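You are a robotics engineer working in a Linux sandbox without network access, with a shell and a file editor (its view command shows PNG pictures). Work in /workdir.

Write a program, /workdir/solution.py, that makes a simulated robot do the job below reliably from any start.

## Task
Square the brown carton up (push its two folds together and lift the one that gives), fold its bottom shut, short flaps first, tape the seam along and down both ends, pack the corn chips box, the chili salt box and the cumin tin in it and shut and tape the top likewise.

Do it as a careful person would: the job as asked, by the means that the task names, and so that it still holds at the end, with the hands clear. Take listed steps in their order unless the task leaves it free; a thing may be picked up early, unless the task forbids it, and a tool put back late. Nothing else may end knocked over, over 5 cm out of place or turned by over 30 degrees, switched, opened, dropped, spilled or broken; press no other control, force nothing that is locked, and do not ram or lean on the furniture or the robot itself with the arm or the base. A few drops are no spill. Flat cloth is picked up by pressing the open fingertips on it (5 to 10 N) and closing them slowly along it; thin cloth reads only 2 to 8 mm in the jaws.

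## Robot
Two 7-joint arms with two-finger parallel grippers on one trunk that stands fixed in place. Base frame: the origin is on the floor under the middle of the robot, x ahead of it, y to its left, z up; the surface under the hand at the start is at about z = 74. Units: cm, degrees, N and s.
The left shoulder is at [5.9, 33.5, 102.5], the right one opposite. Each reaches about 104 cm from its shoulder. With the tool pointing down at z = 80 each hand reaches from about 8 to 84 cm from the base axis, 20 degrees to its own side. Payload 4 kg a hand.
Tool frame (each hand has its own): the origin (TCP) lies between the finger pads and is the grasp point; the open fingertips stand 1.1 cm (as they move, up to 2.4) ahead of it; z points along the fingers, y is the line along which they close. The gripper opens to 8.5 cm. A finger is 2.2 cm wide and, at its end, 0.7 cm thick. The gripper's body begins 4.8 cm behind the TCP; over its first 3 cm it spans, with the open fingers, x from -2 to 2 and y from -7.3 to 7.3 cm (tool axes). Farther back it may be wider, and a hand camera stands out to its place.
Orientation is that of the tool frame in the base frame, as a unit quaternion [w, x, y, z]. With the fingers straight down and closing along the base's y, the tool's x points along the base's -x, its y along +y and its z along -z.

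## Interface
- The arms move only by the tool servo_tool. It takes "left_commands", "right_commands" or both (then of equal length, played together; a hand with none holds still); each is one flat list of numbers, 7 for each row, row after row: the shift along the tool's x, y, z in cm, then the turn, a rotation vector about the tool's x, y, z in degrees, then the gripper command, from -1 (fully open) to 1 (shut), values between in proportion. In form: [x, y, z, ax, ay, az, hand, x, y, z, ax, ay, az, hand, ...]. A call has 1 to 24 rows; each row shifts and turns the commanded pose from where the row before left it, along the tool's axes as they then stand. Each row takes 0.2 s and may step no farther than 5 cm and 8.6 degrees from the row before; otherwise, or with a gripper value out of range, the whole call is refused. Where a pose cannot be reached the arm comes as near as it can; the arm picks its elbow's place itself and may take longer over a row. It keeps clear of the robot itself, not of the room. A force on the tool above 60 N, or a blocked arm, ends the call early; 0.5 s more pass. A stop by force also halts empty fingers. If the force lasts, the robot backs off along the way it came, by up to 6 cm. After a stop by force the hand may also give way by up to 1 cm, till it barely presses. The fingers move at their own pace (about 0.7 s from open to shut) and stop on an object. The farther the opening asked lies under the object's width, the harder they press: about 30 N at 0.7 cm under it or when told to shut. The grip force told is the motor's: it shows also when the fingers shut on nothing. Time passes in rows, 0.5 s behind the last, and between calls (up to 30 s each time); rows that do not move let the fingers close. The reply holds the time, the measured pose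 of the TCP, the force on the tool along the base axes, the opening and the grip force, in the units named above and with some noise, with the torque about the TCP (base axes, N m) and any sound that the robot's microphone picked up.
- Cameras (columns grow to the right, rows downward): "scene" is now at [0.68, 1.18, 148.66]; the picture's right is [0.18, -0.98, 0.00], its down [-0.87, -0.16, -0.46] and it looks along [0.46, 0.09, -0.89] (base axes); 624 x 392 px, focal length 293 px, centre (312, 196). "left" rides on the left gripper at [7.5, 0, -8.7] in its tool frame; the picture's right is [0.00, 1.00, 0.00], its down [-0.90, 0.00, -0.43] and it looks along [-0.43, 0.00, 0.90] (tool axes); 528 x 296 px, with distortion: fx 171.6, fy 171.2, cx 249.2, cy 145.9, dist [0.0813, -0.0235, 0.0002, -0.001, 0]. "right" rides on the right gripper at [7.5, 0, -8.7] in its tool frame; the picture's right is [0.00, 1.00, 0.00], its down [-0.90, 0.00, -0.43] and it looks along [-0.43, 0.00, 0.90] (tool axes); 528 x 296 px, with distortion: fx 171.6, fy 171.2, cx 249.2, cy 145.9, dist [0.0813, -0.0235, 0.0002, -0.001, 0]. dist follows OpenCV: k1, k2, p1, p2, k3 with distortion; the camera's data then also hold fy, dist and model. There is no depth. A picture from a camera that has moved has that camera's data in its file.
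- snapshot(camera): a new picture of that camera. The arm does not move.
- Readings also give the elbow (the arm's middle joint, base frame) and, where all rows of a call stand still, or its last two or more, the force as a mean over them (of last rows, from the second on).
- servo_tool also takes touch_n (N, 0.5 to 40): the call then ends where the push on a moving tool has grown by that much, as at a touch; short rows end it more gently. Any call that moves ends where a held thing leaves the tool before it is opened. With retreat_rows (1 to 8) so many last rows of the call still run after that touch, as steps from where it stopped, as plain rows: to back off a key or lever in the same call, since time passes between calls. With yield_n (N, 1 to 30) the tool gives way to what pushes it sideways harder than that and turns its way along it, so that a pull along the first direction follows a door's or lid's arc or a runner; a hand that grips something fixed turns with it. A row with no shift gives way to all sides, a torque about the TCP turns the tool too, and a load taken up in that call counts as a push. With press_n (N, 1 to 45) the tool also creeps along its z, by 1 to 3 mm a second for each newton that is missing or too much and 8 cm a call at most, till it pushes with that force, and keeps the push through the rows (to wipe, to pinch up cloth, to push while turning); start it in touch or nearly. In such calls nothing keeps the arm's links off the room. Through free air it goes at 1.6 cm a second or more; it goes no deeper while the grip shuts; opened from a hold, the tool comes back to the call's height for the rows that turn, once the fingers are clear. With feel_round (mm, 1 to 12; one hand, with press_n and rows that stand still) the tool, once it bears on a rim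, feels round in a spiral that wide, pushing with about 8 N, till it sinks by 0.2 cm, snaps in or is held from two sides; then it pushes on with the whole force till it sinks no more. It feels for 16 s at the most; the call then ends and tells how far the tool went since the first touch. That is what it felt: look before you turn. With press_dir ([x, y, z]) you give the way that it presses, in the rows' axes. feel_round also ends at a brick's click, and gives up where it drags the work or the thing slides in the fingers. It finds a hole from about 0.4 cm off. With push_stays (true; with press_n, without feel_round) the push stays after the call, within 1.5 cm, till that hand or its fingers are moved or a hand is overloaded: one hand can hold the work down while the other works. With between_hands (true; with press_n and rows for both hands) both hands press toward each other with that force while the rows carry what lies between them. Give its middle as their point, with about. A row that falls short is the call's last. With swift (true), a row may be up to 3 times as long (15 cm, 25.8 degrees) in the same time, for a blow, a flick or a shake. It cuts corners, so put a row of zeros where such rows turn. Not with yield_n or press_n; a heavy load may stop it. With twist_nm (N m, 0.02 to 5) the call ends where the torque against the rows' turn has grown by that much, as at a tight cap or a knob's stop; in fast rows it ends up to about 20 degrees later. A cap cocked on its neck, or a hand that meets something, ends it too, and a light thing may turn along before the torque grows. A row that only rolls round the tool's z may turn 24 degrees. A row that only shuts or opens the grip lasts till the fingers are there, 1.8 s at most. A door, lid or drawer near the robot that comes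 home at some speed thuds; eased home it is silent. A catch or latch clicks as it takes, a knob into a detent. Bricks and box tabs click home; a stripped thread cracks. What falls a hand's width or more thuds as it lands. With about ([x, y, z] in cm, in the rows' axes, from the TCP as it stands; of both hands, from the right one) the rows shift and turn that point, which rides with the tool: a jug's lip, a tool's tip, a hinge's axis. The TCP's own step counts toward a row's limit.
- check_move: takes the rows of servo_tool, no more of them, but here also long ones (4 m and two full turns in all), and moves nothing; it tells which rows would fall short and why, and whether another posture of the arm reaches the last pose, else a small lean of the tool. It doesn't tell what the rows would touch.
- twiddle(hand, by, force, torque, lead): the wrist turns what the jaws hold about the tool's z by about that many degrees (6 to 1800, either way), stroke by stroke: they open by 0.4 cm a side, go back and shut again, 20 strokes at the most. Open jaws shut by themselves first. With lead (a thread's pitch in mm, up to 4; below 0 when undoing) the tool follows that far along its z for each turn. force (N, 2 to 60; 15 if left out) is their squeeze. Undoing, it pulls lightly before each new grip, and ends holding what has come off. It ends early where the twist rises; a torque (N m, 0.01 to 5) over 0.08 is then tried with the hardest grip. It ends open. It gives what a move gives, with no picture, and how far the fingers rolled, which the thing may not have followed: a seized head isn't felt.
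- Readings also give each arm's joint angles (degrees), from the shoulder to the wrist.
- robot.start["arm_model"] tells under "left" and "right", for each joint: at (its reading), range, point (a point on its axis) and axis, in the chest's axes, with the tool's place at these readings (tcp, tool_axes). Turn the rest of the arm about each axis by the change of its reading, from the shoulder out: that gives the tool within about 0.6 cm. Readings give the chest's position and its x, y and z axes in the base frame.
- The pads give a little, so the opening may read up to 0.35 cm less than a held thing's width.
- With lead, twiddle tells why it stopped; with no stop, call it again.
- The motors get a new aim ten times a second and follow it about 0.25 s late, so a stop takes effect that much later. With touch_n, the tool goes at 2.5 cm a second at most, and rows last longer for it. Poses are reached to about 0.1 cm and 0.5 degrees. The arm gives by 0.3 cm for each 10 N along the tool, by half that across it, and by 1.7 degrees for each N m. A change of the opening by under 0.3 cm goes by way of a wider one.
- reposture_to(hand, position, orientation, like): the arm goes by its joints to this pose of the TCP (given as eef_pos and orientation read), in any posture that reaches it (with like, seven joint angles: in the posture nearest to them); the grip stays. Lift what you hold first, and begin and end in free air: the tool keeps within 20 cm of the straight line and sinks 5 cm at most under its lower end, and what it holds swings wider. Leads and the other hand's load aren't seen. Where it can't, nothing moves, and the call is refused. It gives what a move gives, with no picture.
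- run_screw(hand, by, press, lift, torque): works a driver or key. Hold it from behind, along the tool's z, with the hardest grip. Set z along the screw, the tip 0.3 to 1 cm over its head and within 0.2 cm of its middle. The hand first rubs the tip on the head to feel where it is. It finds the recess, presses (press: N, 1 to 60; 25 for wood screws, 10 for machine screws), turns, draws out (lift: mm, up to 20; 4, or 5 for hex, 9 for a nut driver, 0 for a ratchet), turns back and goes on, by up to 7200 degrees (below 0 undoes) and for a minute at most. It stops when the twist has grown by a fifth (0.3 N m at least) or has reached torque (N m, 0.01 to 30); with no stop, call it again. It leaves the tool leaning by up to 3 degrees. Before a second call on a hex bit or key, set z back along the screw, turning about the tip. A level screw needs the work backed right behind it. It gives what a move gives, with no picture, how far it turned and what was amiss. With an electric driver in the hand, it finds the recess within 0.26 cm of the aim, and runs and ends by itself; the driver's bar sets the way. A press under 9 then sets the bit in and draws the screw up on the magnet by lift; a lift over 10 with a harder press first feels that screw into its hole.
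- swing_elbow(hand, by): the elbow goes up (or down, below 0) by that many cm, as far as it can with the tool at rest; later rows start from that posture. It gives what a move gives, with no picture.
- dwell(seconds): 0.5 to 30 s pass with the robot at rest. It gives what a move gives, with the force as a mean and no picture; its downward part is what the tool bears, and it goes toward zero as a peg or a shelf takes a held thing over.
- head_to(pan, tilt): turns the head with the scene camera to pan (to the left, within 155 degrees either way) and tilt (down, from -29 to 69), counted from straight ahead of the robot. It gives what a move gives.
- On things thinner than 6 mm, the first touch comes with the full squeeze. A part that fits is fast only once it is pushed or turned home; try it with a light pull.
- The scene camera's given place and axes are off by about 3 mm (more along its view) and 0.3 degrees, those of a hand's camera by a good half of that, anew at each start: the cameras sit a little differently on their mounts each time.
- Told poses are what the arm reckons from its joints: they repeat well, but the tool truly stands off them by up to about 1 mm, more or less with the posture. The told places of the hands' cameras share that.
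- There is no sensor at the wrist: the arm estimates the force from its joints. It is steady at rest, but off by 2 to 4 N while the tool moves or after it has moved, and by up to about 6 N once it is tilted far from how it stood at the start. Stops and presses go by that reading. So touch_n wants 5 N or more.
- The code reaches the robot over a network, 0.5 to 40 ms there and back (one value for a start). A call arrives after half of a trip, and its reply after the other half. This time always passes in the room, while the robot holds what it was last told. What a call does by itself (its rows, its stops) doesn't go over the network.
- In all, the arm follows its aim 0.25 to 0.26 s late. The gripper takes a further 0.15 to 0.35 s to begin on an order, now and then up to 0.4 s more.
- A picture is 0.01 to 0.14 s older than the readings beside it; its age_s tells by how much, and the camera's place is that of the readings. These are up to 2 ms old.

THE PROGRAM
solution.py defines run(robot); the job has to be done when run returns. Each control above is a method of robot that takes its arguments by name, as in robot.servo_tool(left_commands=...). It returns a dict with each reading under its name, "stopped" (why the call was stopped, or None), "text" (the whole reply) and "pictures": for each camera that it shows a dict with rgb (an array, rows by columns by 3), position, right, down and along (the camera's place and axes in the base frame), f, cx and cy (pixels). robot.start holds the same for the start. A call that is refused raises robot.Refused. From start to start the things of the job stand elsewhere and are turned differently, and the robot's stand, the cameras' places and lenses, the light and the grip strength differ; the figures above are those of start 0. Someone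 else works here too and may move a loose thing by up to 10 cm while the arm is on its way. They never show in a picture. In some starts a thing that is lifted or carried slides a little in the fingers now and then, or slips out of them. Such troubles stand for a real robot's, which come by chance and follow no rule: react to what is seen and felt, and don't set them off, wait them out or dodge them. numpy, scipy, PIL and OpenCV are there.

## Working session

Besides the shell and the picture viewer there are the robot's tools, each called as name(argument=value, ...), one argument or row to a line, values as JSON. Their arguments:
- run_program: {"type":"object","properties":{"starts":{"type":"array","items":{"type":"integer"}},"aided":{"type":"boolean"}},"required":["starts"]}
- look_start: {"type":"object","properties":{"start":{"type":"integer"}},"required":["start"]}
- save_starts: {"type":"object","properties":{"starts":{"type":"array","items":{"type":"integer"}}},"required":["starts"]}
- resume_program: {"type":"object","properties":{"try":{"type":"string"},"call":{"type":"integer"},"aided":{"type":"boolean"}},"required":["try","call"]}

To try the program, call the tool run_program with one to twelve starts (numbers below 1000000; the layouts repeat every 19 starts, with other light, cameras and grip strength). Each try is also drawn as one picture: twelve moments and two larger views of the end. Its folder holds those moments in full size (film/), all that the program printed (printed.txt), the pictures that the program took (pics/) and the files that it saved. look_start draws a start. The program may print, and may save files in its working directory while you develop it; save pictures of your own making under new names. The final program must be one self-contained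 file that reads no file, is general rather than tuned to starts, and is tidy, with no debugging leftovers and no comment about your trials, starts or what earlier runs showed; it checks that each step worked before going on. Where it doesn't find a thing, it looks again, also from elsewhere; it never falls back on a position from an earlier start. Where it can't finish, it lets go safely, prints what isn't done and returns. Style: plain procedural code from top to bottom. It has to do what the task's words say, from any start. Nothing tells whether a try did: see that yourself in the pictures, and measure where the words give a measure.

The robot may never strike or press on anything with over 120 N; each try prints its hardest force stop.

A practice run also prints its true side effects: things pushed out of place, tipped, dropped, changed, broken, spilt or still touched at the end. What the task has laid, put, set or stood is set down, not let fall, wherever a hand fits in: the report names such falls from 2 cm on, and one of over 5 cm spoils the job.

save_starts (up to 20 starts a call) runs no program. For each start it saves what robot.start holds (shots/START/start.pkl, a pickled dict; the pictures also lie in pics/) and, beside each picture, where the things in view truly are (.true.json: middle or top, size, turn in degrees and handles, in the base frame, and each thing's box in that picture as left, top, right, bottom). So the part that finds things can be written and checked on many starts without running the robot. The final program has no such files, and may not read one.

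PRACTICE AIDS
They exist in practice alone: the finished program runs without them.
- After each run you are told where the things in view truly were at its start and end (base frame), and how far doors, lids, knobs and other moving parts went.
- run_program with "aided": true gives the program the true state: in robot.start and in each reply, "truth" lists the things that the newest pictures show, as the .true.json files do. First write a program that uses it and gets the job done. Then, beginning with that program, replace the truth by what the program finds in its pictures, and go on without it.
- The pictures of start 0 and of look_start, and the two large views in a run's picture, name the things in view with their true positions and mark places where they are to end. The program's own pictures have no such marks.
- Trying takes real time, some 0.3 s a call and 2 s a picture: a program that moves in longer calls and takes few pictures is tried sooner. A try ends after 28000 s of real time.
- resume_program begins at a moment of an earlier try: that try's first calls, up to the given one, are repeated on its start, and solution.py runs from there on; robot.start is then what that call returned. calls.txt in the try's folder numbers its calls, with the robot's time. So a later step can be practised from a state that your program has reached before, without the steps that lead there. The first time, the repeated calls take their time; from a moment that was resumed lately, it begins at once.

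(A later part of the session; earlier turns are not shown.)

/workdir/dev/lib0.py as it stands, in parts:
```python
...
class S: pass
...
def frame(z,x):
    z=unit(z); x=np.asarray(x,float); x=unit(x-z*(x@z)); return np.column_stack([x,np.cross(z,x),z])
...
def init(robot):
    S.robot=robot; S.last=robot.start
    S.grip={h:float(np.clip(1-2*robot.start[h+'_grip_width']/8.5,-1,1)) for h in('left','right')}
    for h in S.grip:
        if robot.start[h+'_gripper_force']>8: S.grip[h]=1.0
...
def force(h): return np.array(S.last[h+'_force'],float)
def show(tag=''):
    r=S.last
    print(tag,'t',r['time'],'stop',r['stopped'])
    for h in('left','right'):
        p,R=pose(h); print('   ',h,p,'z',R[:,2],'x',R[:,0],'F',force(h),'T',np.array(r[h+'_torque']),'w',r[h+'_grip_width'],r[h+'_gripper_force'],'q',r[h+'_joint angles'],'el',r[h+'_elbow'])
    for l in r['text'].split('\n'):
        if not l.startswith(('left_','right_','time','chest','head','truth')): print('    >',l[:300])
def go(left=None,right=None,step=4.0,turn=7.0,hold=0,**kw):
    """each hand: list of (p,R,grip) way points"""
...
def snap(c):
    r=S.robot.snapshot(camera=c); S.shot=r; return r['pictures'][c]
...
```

run_program(
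  starts=[0],
  aided=true,
)

```text
start 0: the program ran to its end; ended at 11 s after 10 calls; force stops 0; side effects: none; picture: runs/002_start0/film.png
truly, at the start (base frame, cm): brown carton middle [39.3, -9.0, 74.2], turned -102.0 degrees; corn chips box middle [27.6, 12.2, 76.0], turned -76.0 degrees; brown carton inside top [35.0, -8.1, 81.8], turned -102.0 degrees; chili salt box middle [40.7, 17.2, 75.8], turned 5.0 degrees; cumin tin middle [50.2, 10.6, 75.9], turned -141.0 degrees; brown carton back top flap middle [44.9, -25.5, 75.1], turned to 0.0 degrees (shut 90.0, open 0.0); brown carton back wall middle [36.2, -23.7, 75.1], turned to 178.0 degrees (shut 90.0, open 0.0); brown carton front top flap middle [48.0, -10.9, 74.2], turned to 0.0 degrees (shut 90.0, open 0.0); brown carton left top flap middle [48.4, -7.4, 74.8], turned to 0.0 degrees (shut 90.0, open 0.0); brown carton left wall middle [40.1, -5.6, 74.8], turned to 2.0 degrees (shut 90.0, open 0.0); brown carton back bottom flap middle [27.5, -21.8, 75.1], turned to 0.0 degrees (shut 90.0, open 0.0); brown carton front bottom flap middle [30.7, -7.2, 74.2], turned to 0.0 degrees (shut 90.0, open 0.0); red tape gun middle [47.4, -52.3, 76.9], turned 25.0 degrees; carton leaflet middle [75.8, -6.7, 87.3], turned -99.0 degrees; brown carton left bottom flap middle [31.8, -3.8, 74.8], turned to 0.0 degrees (shut 90.0, open 0.0)
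truly, at the end (base frame, cm): corn chips box middle [27.6, 12.2, 76.0], turned -76.0 degrees; brown carton inside top [35.0, -8.1, 81.8], turned -102.0 degrees; chili salt box middle [40.7, 17.2, 75.8], turned 5.0 degrees; cumin tin middle [50.2, 10.6, 75.9], turned -141.0 degrees; red tape gun middle [47.4, -52.3, 76.9], turned 25.0 degrees; brown carton left top flap middle [48.4, -7.4, 74.8], turned to 0.0 degrees (shut 90.0, open 0.0); brown carton left wall middle [40.1, -5.6, 74.8], turned to 2.0 degrees (shut 90.0, open 0.0); brown carton front top flap middle [48.0, -10.9, 74.2], turned to 0.0 degrees (shut 90.0, open 0.0); carton leaflet middle [75.8, -6.7, 87.3], turned -99.0 degrees; brown carton left bottom flap middle [31.8, -3.8, 74.8], turned to 0.0 degrees (shut 90.0, open 0.0); brown carton back top flap middle [44.9, -25.5, 75.1], turned to 0.0 degrees (shut 90.0, open 0.0); brown carton front bottom flap middle [30.7, -7.2, 74.2], turned to 0.0 degrees (shut 90.0, open 0.0); brown carton back wall middle [36.2, -23.7, 75.1], turned to 178.0 degrees (shut 90.0, open 0.0); brown carton back bottom flap middle [27.5, -21.8, 75.1], turned to 0.0 degrees (shut 90.0, open 0.0)
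truly, parts that move: brown carton back top flap turns from 90 (shut) to 0 (open) degrees: 0 at the start, 0 to 0 on the way, 0 at the end; brown carton back wall turns from 90 (shut) to 0 (open) degrees: 178 at the start, 178 to 178 on the way, 178 at the end; brown carton front top flap turns from 90 (shut) to 0 (open) degrees: 0 at the start, 0 to 0 on the way, 0 at the end; brown carton left top flap turns from 90 (shut) to 0 (open) degrees: 0 at the start, 0 to 0 on the way, 0 at the end; brown carton left wall turns from 90 (shut) to 0 (open) degrees: 2 at the start, 2 to 2 on the way, 2 at the end; brown carton back bottom flap turns from 90 (shut) to 0 (open) degrees: 0 at the start, 0 to 0 on the way, 0 at the end; brown carton front bottom flap turns from 90 (shut) to 0 (open) degrees: 0 at the start, 0 to 0 on the way, 0 at the end; brown carton left bottom flap turns from 90 (shut) to 0 (open) degrees: 0 at the start, 0 to 0 on the way, 0 at the end
_orientation', 'left_force', 'left_torque', 'left_grip_width', 'left_gripper_force', 'left_joint angles', 'left_elbow', 'right_eef_pos', 'right_orientation', 'right_force', 'right_torque', 'right_grip_width', 'right_gripper_force', 'right_joint angles', 'right_elbow', "left joints allow a turn about the tool's z of", 'chest position', 'chest axes', 'head pan, tilt', 'truth', 'pictures']) dict_keys([]) 1.218196153640747
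b t 4.1 stop None
    left [ 49.95  -2.06 100.08] z [ 0.6 -0.  -0.8] x [-0.8  0.  -0.6] F [ 0.9 -3.1 -0.2] T [0.4  0.11 0.07] w 0.0 18.2 q [33.4, 26.1, -29.4, 97.7, 58.3, 53.1, 87.7] el [21.49, 23.5, 140.41]
    right [ 52.09 -52.03  85.93] z [ 0.    0.01 -1.  ] x [-1. -0. -0.] F [ 1.6  3.4 -0.6] T [-0.36  0.22  0.18] w 8.53 0.0 q [-51.9, 48.0, -51.9, 90.1, 41.0, 62.5, 169.6] el [24.5, -57.79, 131.0]
    > right joints allow a turn about the tool's z of: [360.0, -20.0]
b t 5.3 stop None
    left [ 49.94  -2.07 100.08] z [ 0.6 -0.  -0.8] x [-0.8  0.  -0.6] F [-0.5 -3.4  0. ] T [ 0.43 -0.23  0.22] w 0.0 18.1 q [33.4, 26.1, -29.4, 97.7, 58.3, 53.1, 87.7] el [21.49, 23.5, 140.41]
    right [ 59.94 -50.07  83.08] z [-0.   -0.01 -1.  ] x [-1.  0.  0.] F [-1.4 -0.1  0.4] T [ 0.06 -0.26  0.38] w 8.53 0.2 q [-40.7, 56.1, -48.1, 76.2, 42.8, 66.3, 168.3] el [31.8, -56.2, 126.41]
    > right joints allow a turn about the tool's z of: [360.0, -10.0]
b t 7.2 stop None
    left [ 49.95  -2.08 100.09] z [ 0.6 -0.  -0.8] x [-0.8  0.  -0.6] F [ 0.2 -2.7 -0.1] T [ 0.3  -0.08  0.09] w 0.0 17.5 q [33.4, 26.1, -29.4, 97.7, 58.3, 53.1, 87.7] el [21.49, 23.5, 140.41]
    right [ 60.74 -49.19  83.08] z [ 0. -0. -1.] x [-0.91 -0.41 -0.  ] F [ 1.4  1.6 -1.6] T [-0.17  0.48  0.22] w 8.53 0.0 q [-46.3, 84.7, -100.8, 75.0, 88.0, 101.8, 174.9] el [34.0, -64.2, 107.01]
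    > right hand out of reach, approached as far as the arm can: row 4 (row 4: joint 7 at its end (1 is at the shoulder); short by 0.2 cm and 3.0 degrees)
    > right joints allow a turn about the tool's z of: [350.0, 0.0]
b t 11.2 stop None
    left [ 49.95  -2.08 100.07] z [ 0.6 -0.  -0.8] x [-0.8  0.  -0.6] F [ 0.6 -3.2  0.4] T [0.44 0.17 0.28] w 0.0 18.0 q [33.4, 26.1, -29.4, 97.7, 58.3, 53.1, 87.7] el [21.59, 23.5, 140.4]
    right [ 56.06 -54.05  83.02] z [-0. -0. -1.] x [-0.  1. -0.] F [ 1.3  1.6 -1.8] T [-0.17  0.39  0.28] w 8.53 0.1 q [-55.9, 79.4, -93.1, 81.3, 80.0, 94.9, 64.1] el [28.11, -67.81, 110.8]
    > right joints allow a turn about the tool's z of: [330.0, -110.0]
taken
11.116984844207764
```

```bash
cd /workdir; ls -R runs/002_start0; cat runs/002_start0/printed.txt | cut -c1-700; cat runs/002_start0/calls.txt | cut -c1-300
```

```text
runs/002_start0:
calls.txt
film
film.png
pics
printed.txt
solution.py

runs/002_start0/film:
00_0s.png
01_0s.png
02_5s.png
03_5s.png
04_5s.png
05_5s.png
06_11s.png
07_11s.png
08_11s.png
09_11s.png
10_11s.png
11_11s.png

runs/002_start0/pics:
000_left.json
000_left.png
000_right.json
000_right.png
000_scene.json
000_scene.png
002_left.json
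002_left.png
004_right.json
004_right.png
007_right.json
007_right.png
009_right.json
009_right.png
012_right.json
012_right.png
dict_keys(['stopped', 'text', 'time', 'left_eef_pos', 'left_orientation', 'left_force', 'left_torque', 'left_grip_width', 'left_gripper_force', 'left_joint angles', 'left_elbow', 'right_eef_pos', 'right_orientation', 'right_force', 'right_torque', 'right_grip_width', 'right_gripper_force', 'right_joint angles', 'right_elbow', 'chest position', 'chest axes', 'head pan, tilt', 'truth', 'pictures', 'arm_model'])
[{'name': 'brown carton', 'centre': [39.3, -9.0, 74.2], 'size': [22.0, 10.1, 0.4], 'yaw': -102.0, 'tilt': 0, 'foot_top_z': [74.0, 74.3]}, {'name': 'corn chips box', 'centre': [27.6, 12.2, 76.0], 'size': [12.0, 5.5, 4.0], 'yaw': -76.0, 'tilt': 0, 'foot_top_z': [74.0, 78.0]}, {'name': 'brown carton inside', 'top': [35.0, -8.1, 81.8], 'size': [20.8, 13.8], 'yaw': -102.0}, {'name': 'chili salt box', 'centre': [40.7, 17.2, 75.8], 'size': [8.0, 4.8, 3.6], 'yaw': 5.0, 'tilt': 0, 'foot_top_z': [74.0, 77.6]}, {'name': 'cumin tin', 'centre': [50.2, 10.6, 75.9], 'size': [5.2, 5.2, 3.8], 'yaw': -141.0, 'tilt': 0, 'foot_top_z': [74.0, 77.8]}, {'name': 'brown carton back top flap', 'centre': [44.9, -25.5,
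a t 1.9 stop None
    left [ 49.98  -2.05 100.12] z [ 0.6 -0.  -0.8] x [-0.8  0.  -0.6] F [-1.  -1.5 -0.2] T [ 0.2  -0.08  0.08] w 0.0 17.9 q [33.4, 26.1, -29.4, 97.5, 58.1, 53.3, 87.8] el [21.58, 23.49, 140.39]
    right [ 48.98 -23.62  98.42] z [ 0.  0. -1.] x [-1.  0. -0.] F [ 0.9  2.1 -0.5] T [-0.38  0.16  0.04] w 8.53 0.0 q [-23.8, 31.7, -56.9, 90.9, 27.5, 72.4, 142.3] el [25.5, -42.5, 138.49]
    > left joints allow a turn about the tool's z of: [90.0, -330.0]
time: 1.9
left_eef_pos: [49.98, -2.05, 100.12]
left_orientation: [0.316, 0.001, 0.949, 0.0]
left_force: [-1.0, -1.5, -0.2]
left_torque: [0.2, -0.08, 0.08]
left_grip_width: 0.0
left_gripper_force: 17.9
left_joint angles: [33.4, 26.1, -29.4, 97.5, 58.1, 53.3, 87.8]
left_elbow: [21.58, 23.49, 140.39]
right_eef_pos: [48.98, -23.62, 98.42]
right_orientation: [0.001, 0.0, 1.0, 0.0]
right_force: [0.9, 2.1, -0.5]
right_torque: [-0.38, 0.16, 0.04]
right_grip_width: 8.53
right_gripper_force: 0.0
right_joint angles: [-23.8, 31.7, -56.9, 90.9, 27.5, 72.4, 142.3]
right_elbow: [25.5, -42.5, 138.49]
left joints allow a turn about the tool's z of: [90.0, -330.0]
chest position: [-0.01, -0.01, 102.46]
chest axes: [[1.0, 0.0, 0.0], [0.0, 1.0, 0.0], [0.0, 0.0, 1.0]]
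head pan, tilt: [10.6, 62.4]
dict_keys(['stopped', 'text', 'time', 'left_eef_pos', 'left_orientation', 'left_force', 'left_torque', 'left_grip_width', 'left_gripper_force', 'left_joint angles', 'left_elbow', 'right_eef_pos', 'right_orientation', 'right_force', 'right_torque', 'right_grip_width', 'right_gripper_force', 'right_joint angles', 'right_elbow', "left joints allow a turn about the tool's z of", 'chest position', 'chest axes', 'head pan, tilt', 'truth', 'pictures']) dict_keys([]) 1.218196153640747
b t 4.1 stop None
    left [ 49.95  -2.06 100.08] z [ 0.6 -0.  -0.8] x [-0.8  0.  -0.6] F [ 0.9 -3.1 -0.2] T [0.4  0.11 0.07] w 0.0 18.2 q [33.4, 26.1, -29.4, 97.7, 58.3, 53.1, 87.7] el [21.49, 23.5, 140.41]
    right [ 52.09 -52.03  85.93] z [ 0.    0.01 -1.  ] x [-1. -0. -0.] F [ 1.6  3.4 -0.6] T [-0.36  0.22  0.18] w 8.53 0.0 q [-51.9, 48.0, -51.9, 90.1, 41.0, 62.5, 169.6] el [24.5, -57.79, 131.0]
    > right joints allow a turn about the tool's z of: [360.0, -20.0]
b t 5.3 stop None
    left [ 49.94  -2.07 100.08] z [ 0.6 -0.  -0.8] x [-0.8  0.  -0.6] F [-0.5 -3.4  0. ] T [ 0.43 -0.23  0.22] w 0.0 18.1 q [33.4, 26.1, -29.4, 97.7, 58.3, 53.1, 87.7] el [21.49, 23.5, 140.41]
    right [ 59.94 -50.07  83.08] z [-0.   -0.01 -1.  ] x [-1.  0.  0.] F [-1.4 -0.1  0.4] T [ 0.06 -0.26  0.38] w 8.53 0.2 q [-40.7, 56.1, -48.1, 76.2, 42.8, 66.3, 168.3] el [31.8, -56.2, 126.41]
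    > right joints allow a turn about the tool's z of: [360.0, -10.0]
b t 7.2 stop None
    left [ 49.95  -2.08 100.09] z [ 0.6 -0.  -0.8] x [-0.8  0.  -0.6] F [ 0.2 -2.7 -0.1] T [ 0.3  -0.08  0.09] w 0.0 17.5 q [33.4, 26.1, -29.4, 97.7, 58.3, 53.1, 87.7] el [21.49, 23.5, 140.41]
    right [ 60.74 -49.19  83.08] z [ 0. -0. -1.] x [-0.91 -0.41 -0.  ] F [ 1.4  1.6 -1.6] T [-0.17  0.48  0.22] w 8.53 0.0 q [-46.3, 84.7, -100.8, 75.0, 88.0, 101.8, 174.9] el [34.0, -64.2, 107.01]
    > right hand out of reach, approached as far as the arm can: row 4 (row 4: joint 7 at its end (1 is at the shoulder); short by 0.2 cm and 3.0 degrees)
    > right joints allow a turn about the tool's z of: [350.0, 0.0]
b t 11.2 stop None
    left [ 49.95  -2.08 100.07] z [ 0.6 -0.  -0.8] x [-0.8  0.  -0.6] F [ 0.6 -3.2  0.4] T [0.44 0.17 0.28] w 0.0 18.0 q [33.4, 26.1, -29.4, 97.7, 58.3, 53.1, 87.7] el [21.59, 23.5, 140.4]
    right [ 56.06 -54.05  83.02] z [-0. -0. -1.] x [-0.  1. -0.] F [ 1.3  1.6 -1.8] T [-0.17  0.39  0.28] w 8.53 0.1 q [-55.9, 79.4, -93.1, 81.3, 80.0, 94.9, 64.1] el [28.11, -67.81, 110.8]
    > right joints allow a turn about the tool's z of: [330.0, -110.0]
taken
11.116984844207764
1 1.9 s servo_tool
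2 2.0 s snapshot
3 4.1 s servo_tool
4 4.2 s snapshot
5 5.3 s servo_tool
6 5.3 s snapshot
7 7.2 s servo_tool
8 7.2 s snapshot
9 11.2 s servo_tool
10 11.2 s snapshot
```

View /workdir/runs/002_start0/film.png

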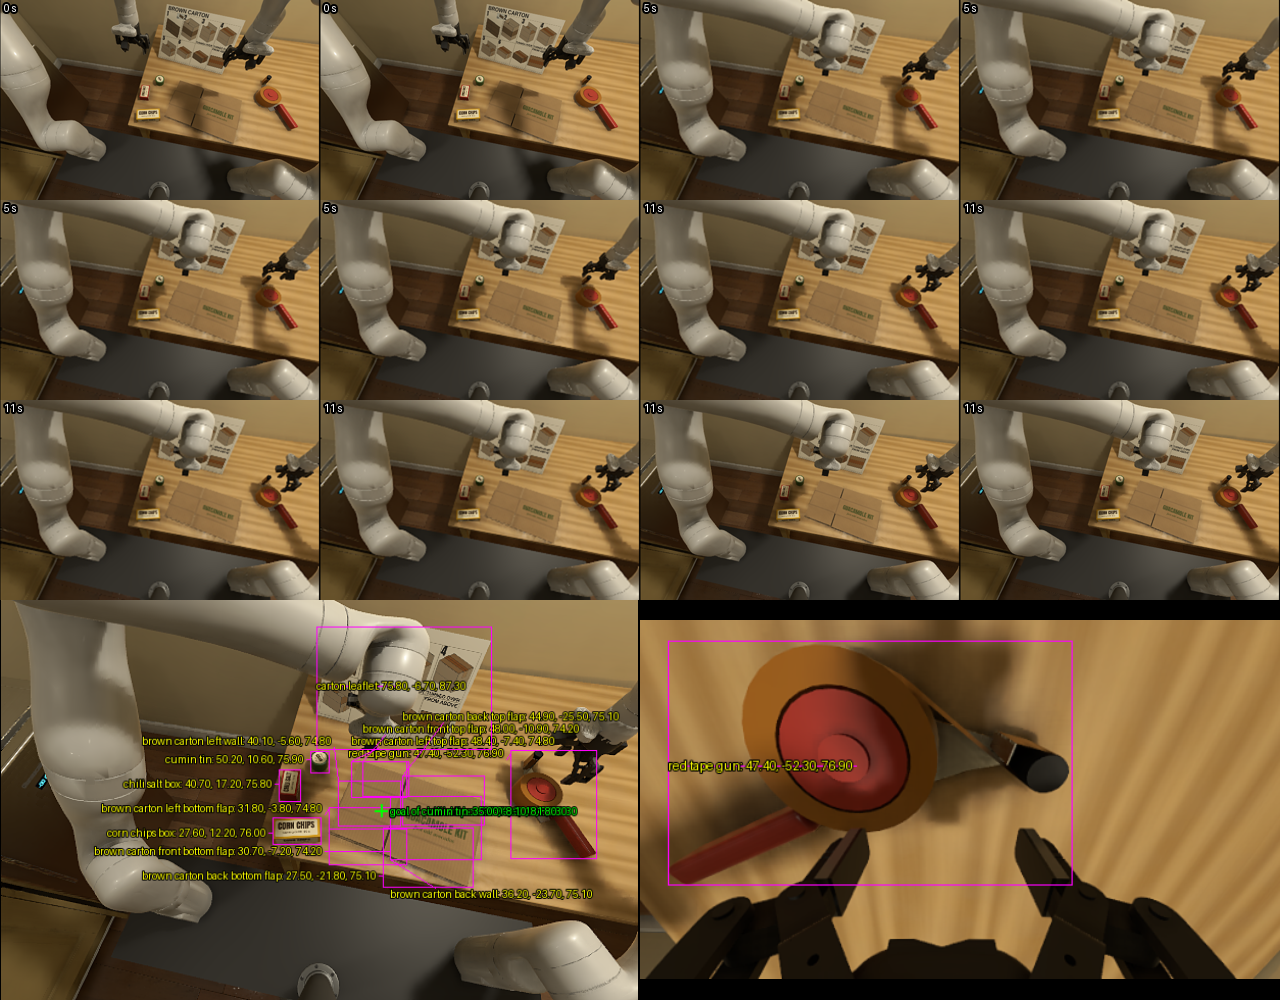

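```bash
cd /workdir; cat > dev/mont.py <<'EOF'
import sys,glob,os
from PIL import Image, ImageDraw
# usage: mont.py out scale cols files...
out,sc,cols=sys.argv[1],float(sys.argv[2]),int(sys.argv[3]); fs=sys.argv[4:]
ims=[]
for f in fs:
    crop=None
    if ':' in f: f,c=f.split(':'); crop=tuple(map(int,c.split(',')))
    im=Image.open(f).convert('RGB')
    if crop: im=im.crop(crop)
    im=im.resize((int(im.width*sc),int(im.height*sc)),Image.LANCZOS)
    ImageDraw.Draw(im).text((3,3),os.path.basename(f),fill=(0,255,255))
    ims.append(im)
w=max(i.width for i in ims);h=max(i.height for i in ims)
W=Image.new('RGB',(w*min(cols,len(ims)),h*((len(ims)+cols-1)//cols)))
for j,im in enumerate(ims): W.paste(im,(w*(j%cols),h*(j//cols)))
W.save(out)
EOF
P=runs/002_start0/pics; python3 dev/mont.py view/a.png 1.8 2 $P/004_right.png $P/007_right.png $P/009_right.png $P/012_right.png; python3 -c "
from PIL import Image
Image.open('$P/002_left.png').rotate(180).resize((1584,888),Image.LANCZOS).save('view/b.png')"
```

```text
(no output)
```

View /workdir/view/a.png

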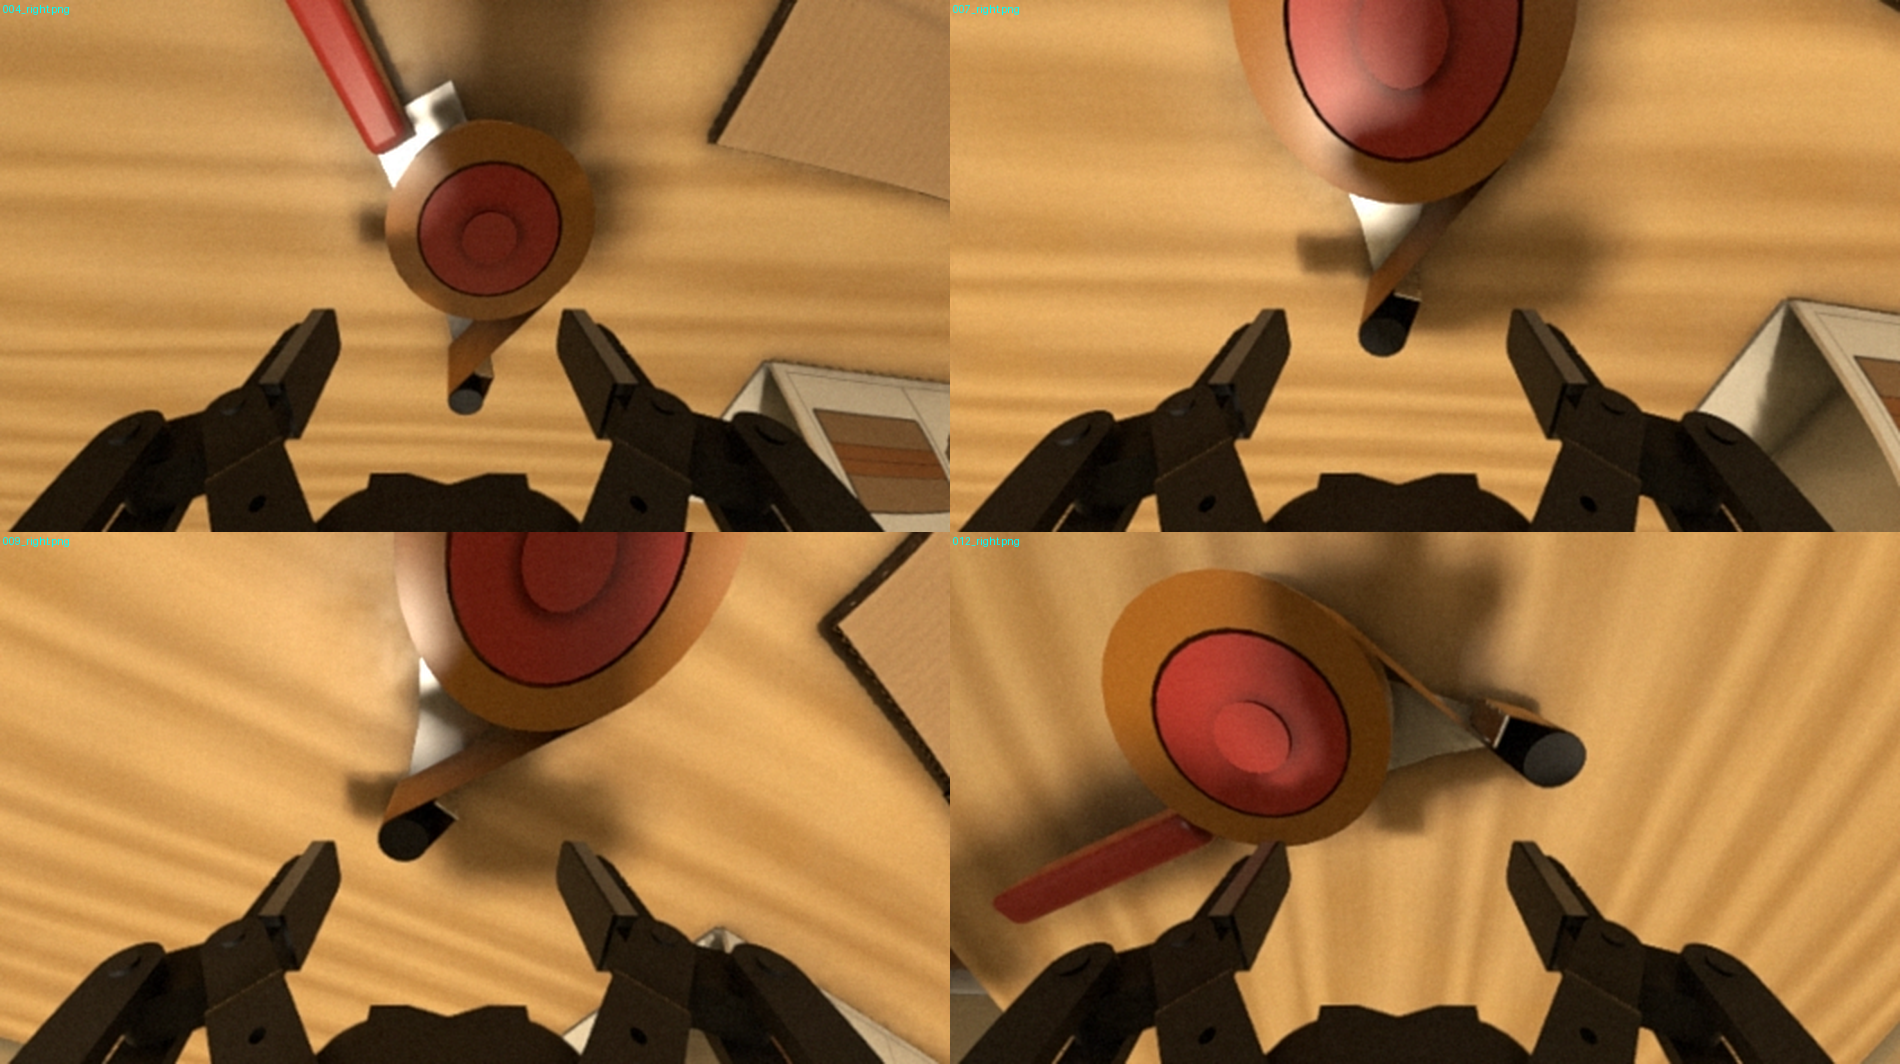

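View /workdir/view/b.png

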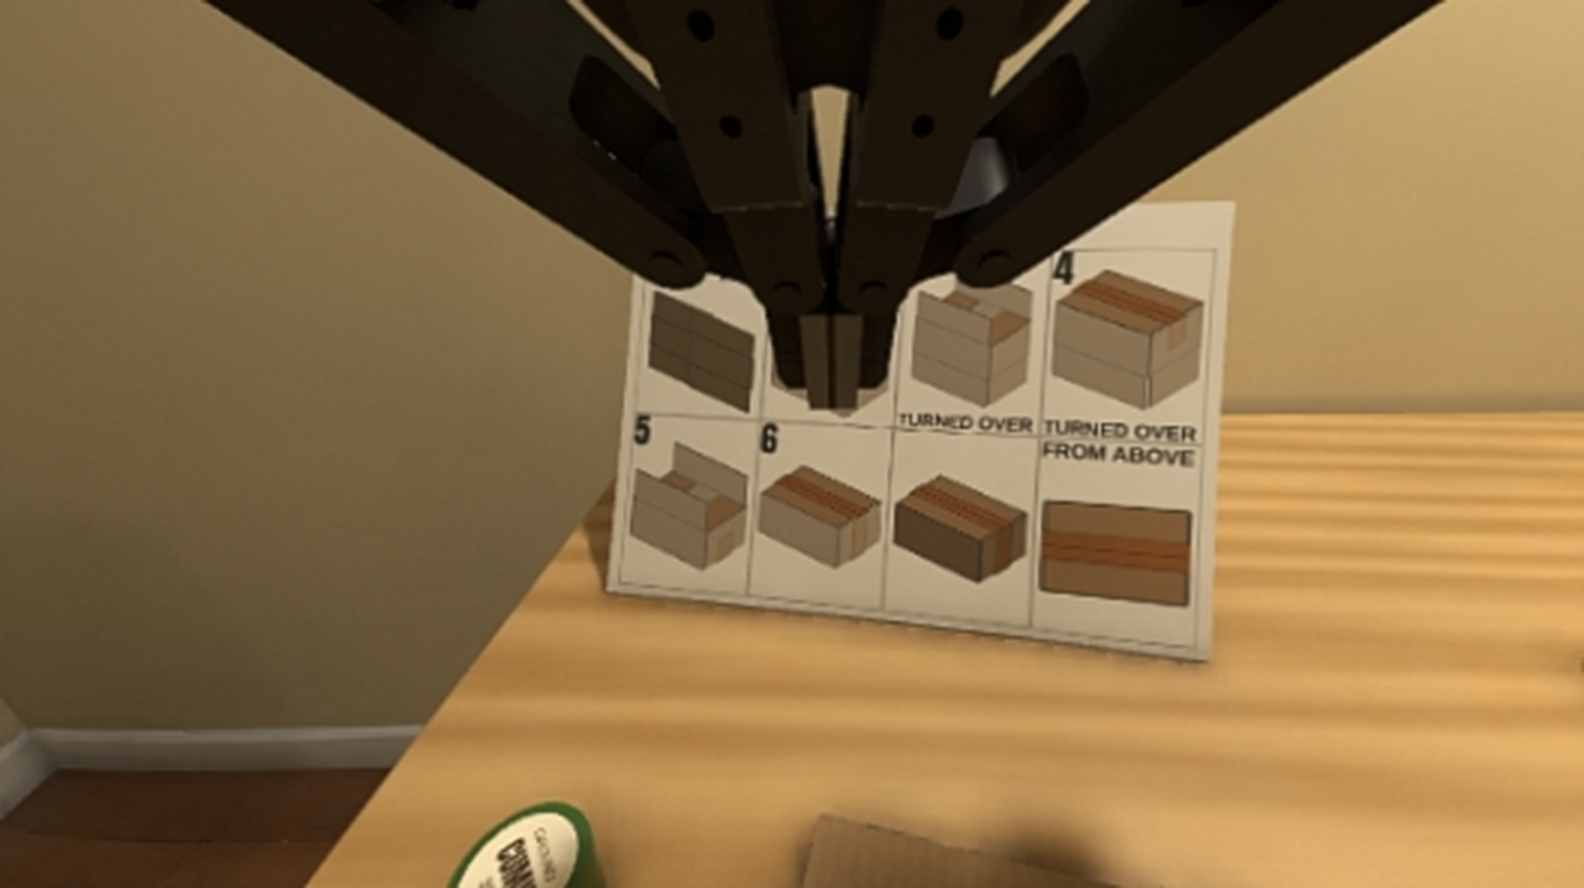

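```bash
cd /workdir; cat >> dev/lib0.py <<'EOF'
def T(name,r=None):
    for t in (r or S.last).get('truth',[]):
        if t['name']==name: return t
def carton(tag=''):
    s=''
    for t in S.last.get('truth',[]):
        n=t['name']
        if n=='brown carton': s=f"c {t['centre']} yaw {t['yaw']} tilt {t['tilt']} | "+s
        elif 'now' in t: s+=''.join(w[0] if w not in('back',) else 'k' for w in n.split()[2:])+f" {t['now']:.0f}, "
    print(tag,s,'| FL',force('left'),'FR',force('right'),S.last['stopped'] or '',[l for l in S.last['text'].split('\n') if 'sound' in l or 'reach' in l])
def roll(h,deg):
    n=int(np.ceil(abs(deg)/22))
    S.last=S.robot.servo_tool(**{h+'_commands':[0,0,0,0,0,deg/n,S.grip[h]]*n})
EOF
cat > dev/e2.py <<'EOF'
def run(robot):
    init(robot)
    t=T('brown carton'); c=np.array(t['centre']); c[2]=74; a=np.radians(t['yaw']); u=np.array([np.cos(a),np.sin(a),0]); v=np.cross(Z,u)
    roll('left',-270); roll('right',270); show('rolled')
    RL=frame(-Z*np.cos(.5)+u*np.sin(.5),-u); RR=frame(-Z*np.cos(.3)-u*np.sin(.3),u)
    def tcp(p,R,x=-1.1): return p-R@np.array([x,0,1.1])
    A=c-11.2*u; C=c+26.2*u; B=c+11*u
    go(left=[(tcp(A-1.5*u+10*Z,RL),RL,-1),(tcp(A-1.5*u+0.3*Z,RL),RL,-1)],right=[(tcp(C+1.5*u+10*Z,RR),RR,-1),(tcp(C+1.5*u+0.3*Z,RR),RR,-1)]); show('down'); carton()
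    snap('scene');snap('left');snap('right')
    go(left=[(tcp(A+0.0*u+0.3*Z,RL),RL,-1)],right=[(tcp(C+0*u+0.3*Z,RR),RR,-1)],step=0.3); carton('touch')
    go(right=[(tcp(C-0.3*u+0.3*Z,RR),RR,-1)],step=0.3); carton('push')
    for th in [5,10,15,20,30,45,60,75,90]:
        q=np.radians(th); p=B+u*(15*np.cos(q)-0.1+0.3*np.sin(q))+Z*(15*np.sin(q)-0.3*np.sin(q)*2)
        go(right=[(tcp(p,RR),RR,-1)],step=0.6); carton(f'th {th}')
        if th in(20,60,90): snap('scene')
    show('sq')
    go(right=[(tcp(p+6*u,RR),RR,-1)],step=0.6); carton('rel')
    for i in range(3):
        S.last=robot.dwell(seconds=2); carton('wait')
    snap('scene')
EOF
cat dev/lib0.py dev/e2.py > solution.py
```

```text
(no output)
```

run_program(
  starts=[0],
  aided=true,
)

```text
start 0: the program ran to its end; ended at 39 s after 25 calls; force stops 0; side effects: none; picture: runs/003_start0/film.png
truly, at the start (base frame, cm): brown carton middle [39.3, -9.0, 74.2], turned -102.0 degrees; corn chips box middle [27.6, 12.2, 76.0], turned -76.0 degrees; brown carton inside top [35.0, -8.1, 81.8], turned -102.0 degrees; chili salt box middle [40.7, 17.2, 75.8], turned 5.0 degrees; cumin tin middle [50.2, 10.6, 75.9], turned -141.0 degrees; brown carton back top flap middle [44.9, -25.5, 75.1], turned to 0.0 degrees (shut 90.0, open 0.0); brown carton back wall middle [36.2, -23.7, 75.1], turned to 178.0 degrees (shut 90.0, open 0.0); brown carton front top flap middle [48.0, -10.9, 74.2], turned to 0.0 degrees (shut 90.0, open 0.0); brown carton left top flap middle [48.4, -7.4, 74.8], turned to 0.0 degrees (shut 90.0, open 0.0); brown carton left wall middle [40.1, -5.6, 74.8], turned to 2.0 degrees (shut 90.0, open 0.0); brown carton back bottom flap middle [27.5, -21.8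, 75.1], turned to 0.0 degrees (shut 90.0, open 0.0); brown carton front bottom flap middle [30.7, -7.2, 74.2], turned to 0.0 degrees (shut 90.0, open 0.0); red tape gun middle [47.4, -52.3, 76.9], turned 25.0 degrees; carton leaflet middle [75.8, -6.7, 87.3], turned -99.0 degrees; brown carton left bottom flap middle [31.8, -3.8, 74.8], turned to 0.0 degrees (shut 90.0, open 0.0)
truly, at the end (base frame, cm): brown carton middle [39.4, -8.4, 74.2], turned -102.0 degrees; corn chips box middle [27.6, 12.2, 76.0], turned -76.0 degrees; brown carton inside top [35.1, -7.4, 81.8], turned -102.0 degrees; chili salt box middle [40.7, 17.2, 75.8], turned 5.0 degrees; cumin tin middle [50.2, 10.6, 75.9], turned -141.0 degrees; brown carton left wall middle [40.1, -4.9, 74.8], turned to 2.0 degrees (shut 90.0, open 0.0); brown carton left top flap middle [48.5, -6.7, 74.8], turned to 0.0 degrees (shut 90.0, open 0.0); brown carton left bottom flap middle [31.8, -3.2, 74.8], turned to 0.0 degrees (shut 90.0, open 0.0); brown carton back wall middle [36.3, -23.0, 75.1], turned to 178.0 degrees (shut 90.0, open 0.0); brown carton right wall middle [35.6, -26.5, 74.4], turned to 2.0 degrees (shut 90.0, open 0.0); brown carton front top flap middle [48.1, -10.2, 74.2], turned to 0.0 degrees (shut 90.0, open 0.0); brown carton front bottom flap middle [30.7, -6.5, 74.2], turned to 0.0 degrees (shut 90.0, open 0.0); brown carton right bottom flap middle [27.3, -24.7, 74.4], turned to -0.0 degrees (shut 90.0, open 0.0); brown carton right top flap middle [43.9, -28.2, 74.4], turned to -0.0 degrees (shut 90.0, open 0.0); brown carton back bottom flap middle [27.6, -21.2, 75.1], turned to 0.0 degrees (shut 90.0, open 0.0); brown carton back top flap middle [45.0, -24.9, 75.1], turned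 to 0.0 degrees (shut 90.0, open 0.0)
truly, parts that move: brown carton back top flap turns from 90 (shut) to 0 (open) degrees: 0 at the start, 0 to 0 on the way, 0 at the end; brown carton back wall turns from 90 (shut) to 0 (open) degrees: 178 at the start, 178 to 178 on the way, 178 at the end; brown carton front top flap turns from 90 (shut) to 0 (open) degrees: 0 at the start, 0 to 0 on the way, 0 at the end; brown carton left top flap turns from 90 (shut) to 0 (open) degrees: 0 at the start, 0 to 0 on the way, 0 at the end; brown carton left wall turns from 90 (shut) to 0 (open) degrees: 2 at the start, 2 to 2 on the way, 2 at the end; brown carton back bottom flap turns from 90 (shut) to 0 (open) degrees: 0 at the start, 0 to 0 on the way, 0 at the end; brown carton front bottom flap turns from 90 (shut) to 0 (open) degrees: 0 at the start, 0 to 0 on the way, 0 at the end; brown carton left bottom flap turns from 90 (shut) to 0 (open) degrees: 0 at the start, 0 to 0 on the way, 0 at the end
t 0 | rw 2, lw 2, ltf 0, rbf -0, rtf -0, kw 178, lbf 0, kbf 0, ktf 0, ftf 0, fbf 0,  | FL [-1.6  0.2  3.2] FR [-1.   0.3 -2.2]  []
th 15 c [39.4, -8.4, 74.2] yaw -102.0 tilt 0 | lw 2, rw 2, ltf 0, rbf -0, kw 178, rtf -0, lbf 0, kbf 0, ktf 0, ftf 0, fbf 0,  | FL [-1.3  0.4  3.3] FR [ 1.   1.4 -1.6]  []
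th 20 c [39.4, -8.4, 74.2] yaw -102.0 tilt 0 | lw 2, rw 2, ltf 0, kw 178, lbf 0, rbf -0, rtf -0, kbf 0, ktf 0, ftf 0, fbf 0,  | FL [-1.5  0.4  3.2] FR [3.1 0.3 0. ]  []
th 30 c [39.4, -8.4, 74.2] yaw -102.0 tilt 0 | lw 2, rw 2, ltf 0, kw 178, lbf 0, rbf -0, rtf -0, kbf 0, ktf 0, ftf 0, fbf 0,  | FL [-0.5  0.4  2.4] FR [ 0.4  0.4 -0.1]  []
th 45 c [39.4, -8.4, 74.2] yaw -102.0 tilt 0 | lw 2, rw 2, ltf 0, lbf 0, kw 178, rtf -0, rbf -0, ftf 0, ktf 0, kbf 0, fbf 0,  | FL [-0.5  0.7  2.5] FR [ 0.2  0.8 -0.6]  []
th 60 c [39.4, -8.4, 74.2] yaw -102.0 tilt 0 | lw 2, ltf 0, rw 2, lbf 0, kw 178, rbf -0, rtf -0, ftf 0, kbf 0, ktf 0, fbf 0,  | FL [-1.4  1.3  3. ] FR [-0.2  0.4 -2.2]  []
th 75 c [39.4, -8.4, 74.2] yaw -102.0 tilt 0 | lw 2, ltf 0, lbf 0, kw 178, rw 2, ftf 0, fbf 0, kbf 0, ktf 0, rbf -0, rtf -0,  | FL [-1.4  1.4  3.5] FR [1.5 0.  0.7]  []
th 90 c [39.4, -8.4, 74.2] yaw -102.0 tilt 0 | lw 2, ltf 0, lbf 0, kw 178, rw 2, ftf 0, fbf 0, kbf 0, ktf 0, rbf -0, rtf -0,  | FL [-1.9  1.1  3.4] FR [ 0.4 -1.  -1. ]  []
sq t 28.9 stop None
    left [42.38  4.56 75.41] z [-0.1  -0.45 -0.89] x [ 0.17  0.87 -0.46] F [-1.9  1.1  3.4] T [-0.15 -0.18  0.19] w 8.59 1.5 q [55.6, 59.3, 56.1, 113.5, -85.8, 73.4, -29.8] el [27.3, 3.39, 123.49]
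    right [ 36.72 -21.28  89.2 ] z [ 0.06  0.29 -0.96] x [-0.2  -0.93 -0.3 ] F [ 0.4 -1.  -1. ] T [0.11 0.1  0.18] w 8.53 0.0 q [65.0, 34.7, 86.3, 130.3, -58.1, 67.2, -46.5] el [17.38, -11.28, 136.69]
    > right joints allow a turn about the tool's z of: [70.0, -250.0]
rel c [39.4, -8.4, 74.2] yaw -102.0 tilt 0 | lw 2, ltf 0, lbf 0, kw 178, rw 2, ftf 0, fbf 0, rbf -0, rtf -0, kbf 0, ktf 0,  | FL [-1.9  1.2  2.7] FR [ 2.8  2.2 -1. ]  []
wait c [39.4, -8.4, 74.2] yaw -102.0 tilt 0 | lw 2, ltf 0, lbf 0, kw 178, rw 2, ftf 0, fbf 0, rbf -0, rtf -0, kbf 0, ktf 0,  | FL [-2.3  1.2  2.8] FR [ 3.5  1.4 -0.8]  []
wait c [39.4, -8.4, 74.2] yaw -102.0 tilt 0 | lw 2, ltf 0, lbf 0, kw 178, rw 2, ftf 0, fbf 0, rbf -0, rtf -0, kbf 0, ktf 0,  | FL [-2.1  1.2  3.2] FR [ 3.7  1.2 -0.6]  []
wait c [39.4, -8.4, 74.2] yaw -102.0 tilt 0 | lw 2, ltf 0, lbf 0, kw 178, rw 2, ftf 0, fbf 0, rbf -0, rtf -0, kbf 0, ktf 0,  | FL [-2.2  1.4  3.2] FR [ 3.8  0.7 -0.5]  []
```

```bash
cd /workdir; D=$(ls -d runs/* | tail -1); echo $D; cut -c1-300 $D/printed.txt; ls $D/pics/*.png | tr '\n' ' '; python3 dev/mont.py view/a.png 1 3 $(ls $D/pics/*.png | grep -v 000_)
```

```text
runs/003_start0
rolled t 9.0 stop None
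    left [49.56 22.28 98.09] z [ 0.  0. -1.] x [-0.  1. -0.] F [-0.8 -0.6 -0.7] T [ 0.09 -0.18 -0.09] w 8.53 0.0 q [60.3, 45.0, 86.8, 92.7, -45.1, 85.7, -60.7] el [22.0, 7.3, 131.8]
    right [ 48.99 -23.59  98.39] z [ 0.01 -0.   -1.  ] x [-0.01 -1.    0.  ] F [ 0.5  2.5 -1.8] T [-0.31  0.    0.12] w 8.53 0.1 q [60.4, 46.4, 90.9, 94.1, -46.5, 87.4, -57.1] el [22.31, -6.72, 131.02]
    > right joints allow a turn about the tool's z of: [10.0, -270.0]
down t 11.6 stop None
    left [42.16  4.76 75.44] z [-0.1  -0.47 -0.87] x [ 0.19  0.85 -0.49] F [-4.7  0.4 15.6] T [-0.14 -0.26  0.05] w 8.56 0.9 q [54.6, 59.7, 56.1, 114.1, -86.5, 74.9, -27.1] el [27.89, 3.62, 123.22]
    right [ 33.23 -37.45  75.33] z [ 0.06  0.29 -0.95] x [-0.19 -0.93 -0.3 ] F [2.2 1.2 7.7] T [-0.2   0.03  0.33] w 8.56 0.7 q [14.2, 54.3, 63.4, 138.0, -77.2, 64.6, 7.9] el [39.59, -25.39, 126.61]
    > left joints allow a turn about the tool's z of: [200.0, -140.0]
    > right joints allow a turn about the tool's z of: [180.0, -170.0]
 c [39.3, -9.0, 74.2] yaw -102.0 tilt 0 | lw 2, lbf 0, ltf 0, kw 178, kbf 0, fbf 0, ktf 0, ftf 0,  | FL [-4.7  0.4 15.6] FR [2.2 1.2 7.7]  []
touch c [39.3, -9.0, 74.2] yaw -102.0 tilt 0 | rw 2, lw 2, rbf -0, rtf -0, kw 178, ltf 0, lbf 0, kbf 0, ktf 0, ftf 0, fbf 0,  | FL [-5.2 19.5 34.2] FR [-0.3 -6.5 14.4]  []
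push c [39.3, -9.0, 74.2] yaw -102.0 tilt 0 | rw 2, lw 2, rbf -0, rtf -0, kw 178, ltf 0, lbf 0, kbf 0, ktf 0, ftf 0, fbf 0,  | FL [-5.1 19.8 33.8] FR [ 0.4 -9.1 15.1]  []
th 5 c [39.4, -8.4, 74.2] yaw -102.0 tilt 0 | rw 2, lw 2, rbf -0, kw 178, rtf -0, ltf 0, lbf 0, kbf 0, ktf 0, ftf 0, fbf 0,  | FL [-0.9 -0.1  2.7] FR [1.9 1.8 0.1] stopped in row 2 (right hand): the held thing left the tool; the commanded pose is now the measured one []
th 10 c [39.4, -8.4, 74.2] yaw -102.0 tilt 0 | rw 2, lw 2, ltf 0, rbf -0, rtf -0, kw 178, lbf 0, kbf 0, ktf 0, ftf 0, fbf 0,  | FL [-1.6  0.2  3.2] FR [-1.   0.3 -2.2]  []
th 15 c [39.4, -8.4, 74.2] yaw -102.0 tilt 0 | lw 2, rw 2, ltf 0, rbf -0, kw 178, rtf -0, lbf 0, kbf 0, ktf 0, ftf 0, fbf 0,  | FL [-1.3  0.4  3.3] FR [ 1.   1.4 -1.6]  []
th 20 c [39.4, -8.4, 74.2] yaw -102.0 tilt 0 | lw 2, rw 2, ltf 0, kw 178, lbf 0, rbf -0, rtf -0, kbf 0, ktf 0, ftf 0, fbf 0,  | FL [-1.5  0.4  3.2] FR [3.1 0.3 0. ]  []
th 30 c [39.4, -8.4, 74.2] yaw -102.0 tilt 0 | lw 2, rw 2, ltf 0, kw 178, lbf 0, rbf -0, rtf -0, kbf 0, ktf 0, ftf 0, fbf 0,  | FL [-0.5  0.4  2.4] FR [ 0.4  0.4 -0.1]  []
th 45 c [39.4, -8.4, 74.2] yaw -102.0 tilt 0 | lw 2, rw 2, ltf 0, lbf 0, kw 178, rtf -0, rbf -0, ftf 0, ktf 0, kbf 0, fbf 0,  | FL [-0.5  0.7  2.5] FR [ 0.2  0.8 -0.6]  []
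th 60 c [39.4, -8.4, 74.2] yaw -102.0 tilt 0 | lw 2, ltf 0, rw 2, lbf 0, kw 178, rbf -0, rtf -0, ftf 0, kbf 0, ktf 0, fbf 0,  | FL [-1.4  1.3  3. ] FR [-0.2  0.4 -2.2]  []
th 75 c [39.4, -8.4, 74.2] yaw -102.0 tilt 0 | lw 2, ltf 0, lbf 0, kw 178, rw 2, ftf 0, fbf 0, kbf 0, ktf 0, rbf -0, rtf -0,  | FL [-1.4  1.4  3.5] FR [1.5 0.  0.7]  []
th 90 c [39.4, -8.4, 74.2] yaw -102.0 tilt 0 | lw 2, ltf 0, lbf 0, kw 178, rw 2, ftf 0, fbf 0, kbf 0, ktf 0, rbf -0, rtf -0,  | FL [-1.9  1.1  3.4] FR [ 0.4 -1.  -1. ]  []
sq t 28.9 stop None
    left [42.38  4.56 75.41] z [-0.1  -0.45 -0.89] x [ 0.17  0.87 -0.46] F [-1.9  1.1  3.4] T [-0.15 -0.18  0.19] w 8.59 1.5 q [55.6, 59.3, 56.1, 113.5, -85.8, 73.4, -29.8] el [27.3, 3.39, 123.49]
    right [ 36.72 -21.28  89.2 ] z [ 0.06  0.29 -0.96] x [-0.2  -0.93 -0.3 ] F [ 0.4 -1.  -1. ] T [0.11 0.1  0.18] w 8.53 0.0 q [65.0, 34.7, 86.3, 130.3, -58.1, 67.2, -46.5] el [17.38, -11.28, 136.69]
    > right joints allow a turn about the tool's z of: [70.0, -250.0]
rel c [39.4, -8.4, 74.2] yaw -102.0 tilt 0 | lw 2, ltf 0, lbf 0, kw 178, rw 2, ftf 0, fbf 0, rbf -0, rtf -0, kbf 0, ktf 0,  | FL [-1.9  1.2  2.7] FR [ 2.8  2.2 -1. ]  []
wait c [39.4, -8.4, 74.2] yaw -102.0 tilt 0 | lw 2, ltf 0, lbf 0, kw 178, rw 2, ftf 0, fbf 0, rbf -0, rtf -0, kbf 0, ktf 0,  | FL [-2.3  1.2  2.8] FR [ 3.5  1.4 -0.8]  []
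wait c [39.4, -8.4, 74.2] yaw -102.0 tilt 0 | lw 2, ltf 0, lbf 0, kw 178, rw 2, ftf 0, fbf 0, rbf -0, rtf -0, kbf 0, ktf 0,  | FL [-2.1  1.2  3.2] FR [ 3.7  1.2 -0.6]  []
wait c [39.4, -8.4, 74.2] yaw -102.0 tilt 0 | lw 2, ltf 0, lbf 0, kw 178, rw 2, ftf 0, fbf 0, rbf -0, rtf -0, kbf 0, ktf 0,  | FL [-2.2  1.4  3.2] FR [ 3.8  0.7 -0.5]  []
runs/003_start0/pics/000_left.png runs/003_start0/pics/000_right.png runs/003_start0/pics/000_scene.png runs/003_start0/pics/005_scene.png runs/003_start0/pics/006_left.png runs/003_start0/pics/007_right.png runs/003_start0/pics/015_scene.png runs/003_start0/pics/020_scene.png runs/003_start0/pics/023_scene.png runs/003_start0/pics/030_scene.png 
```

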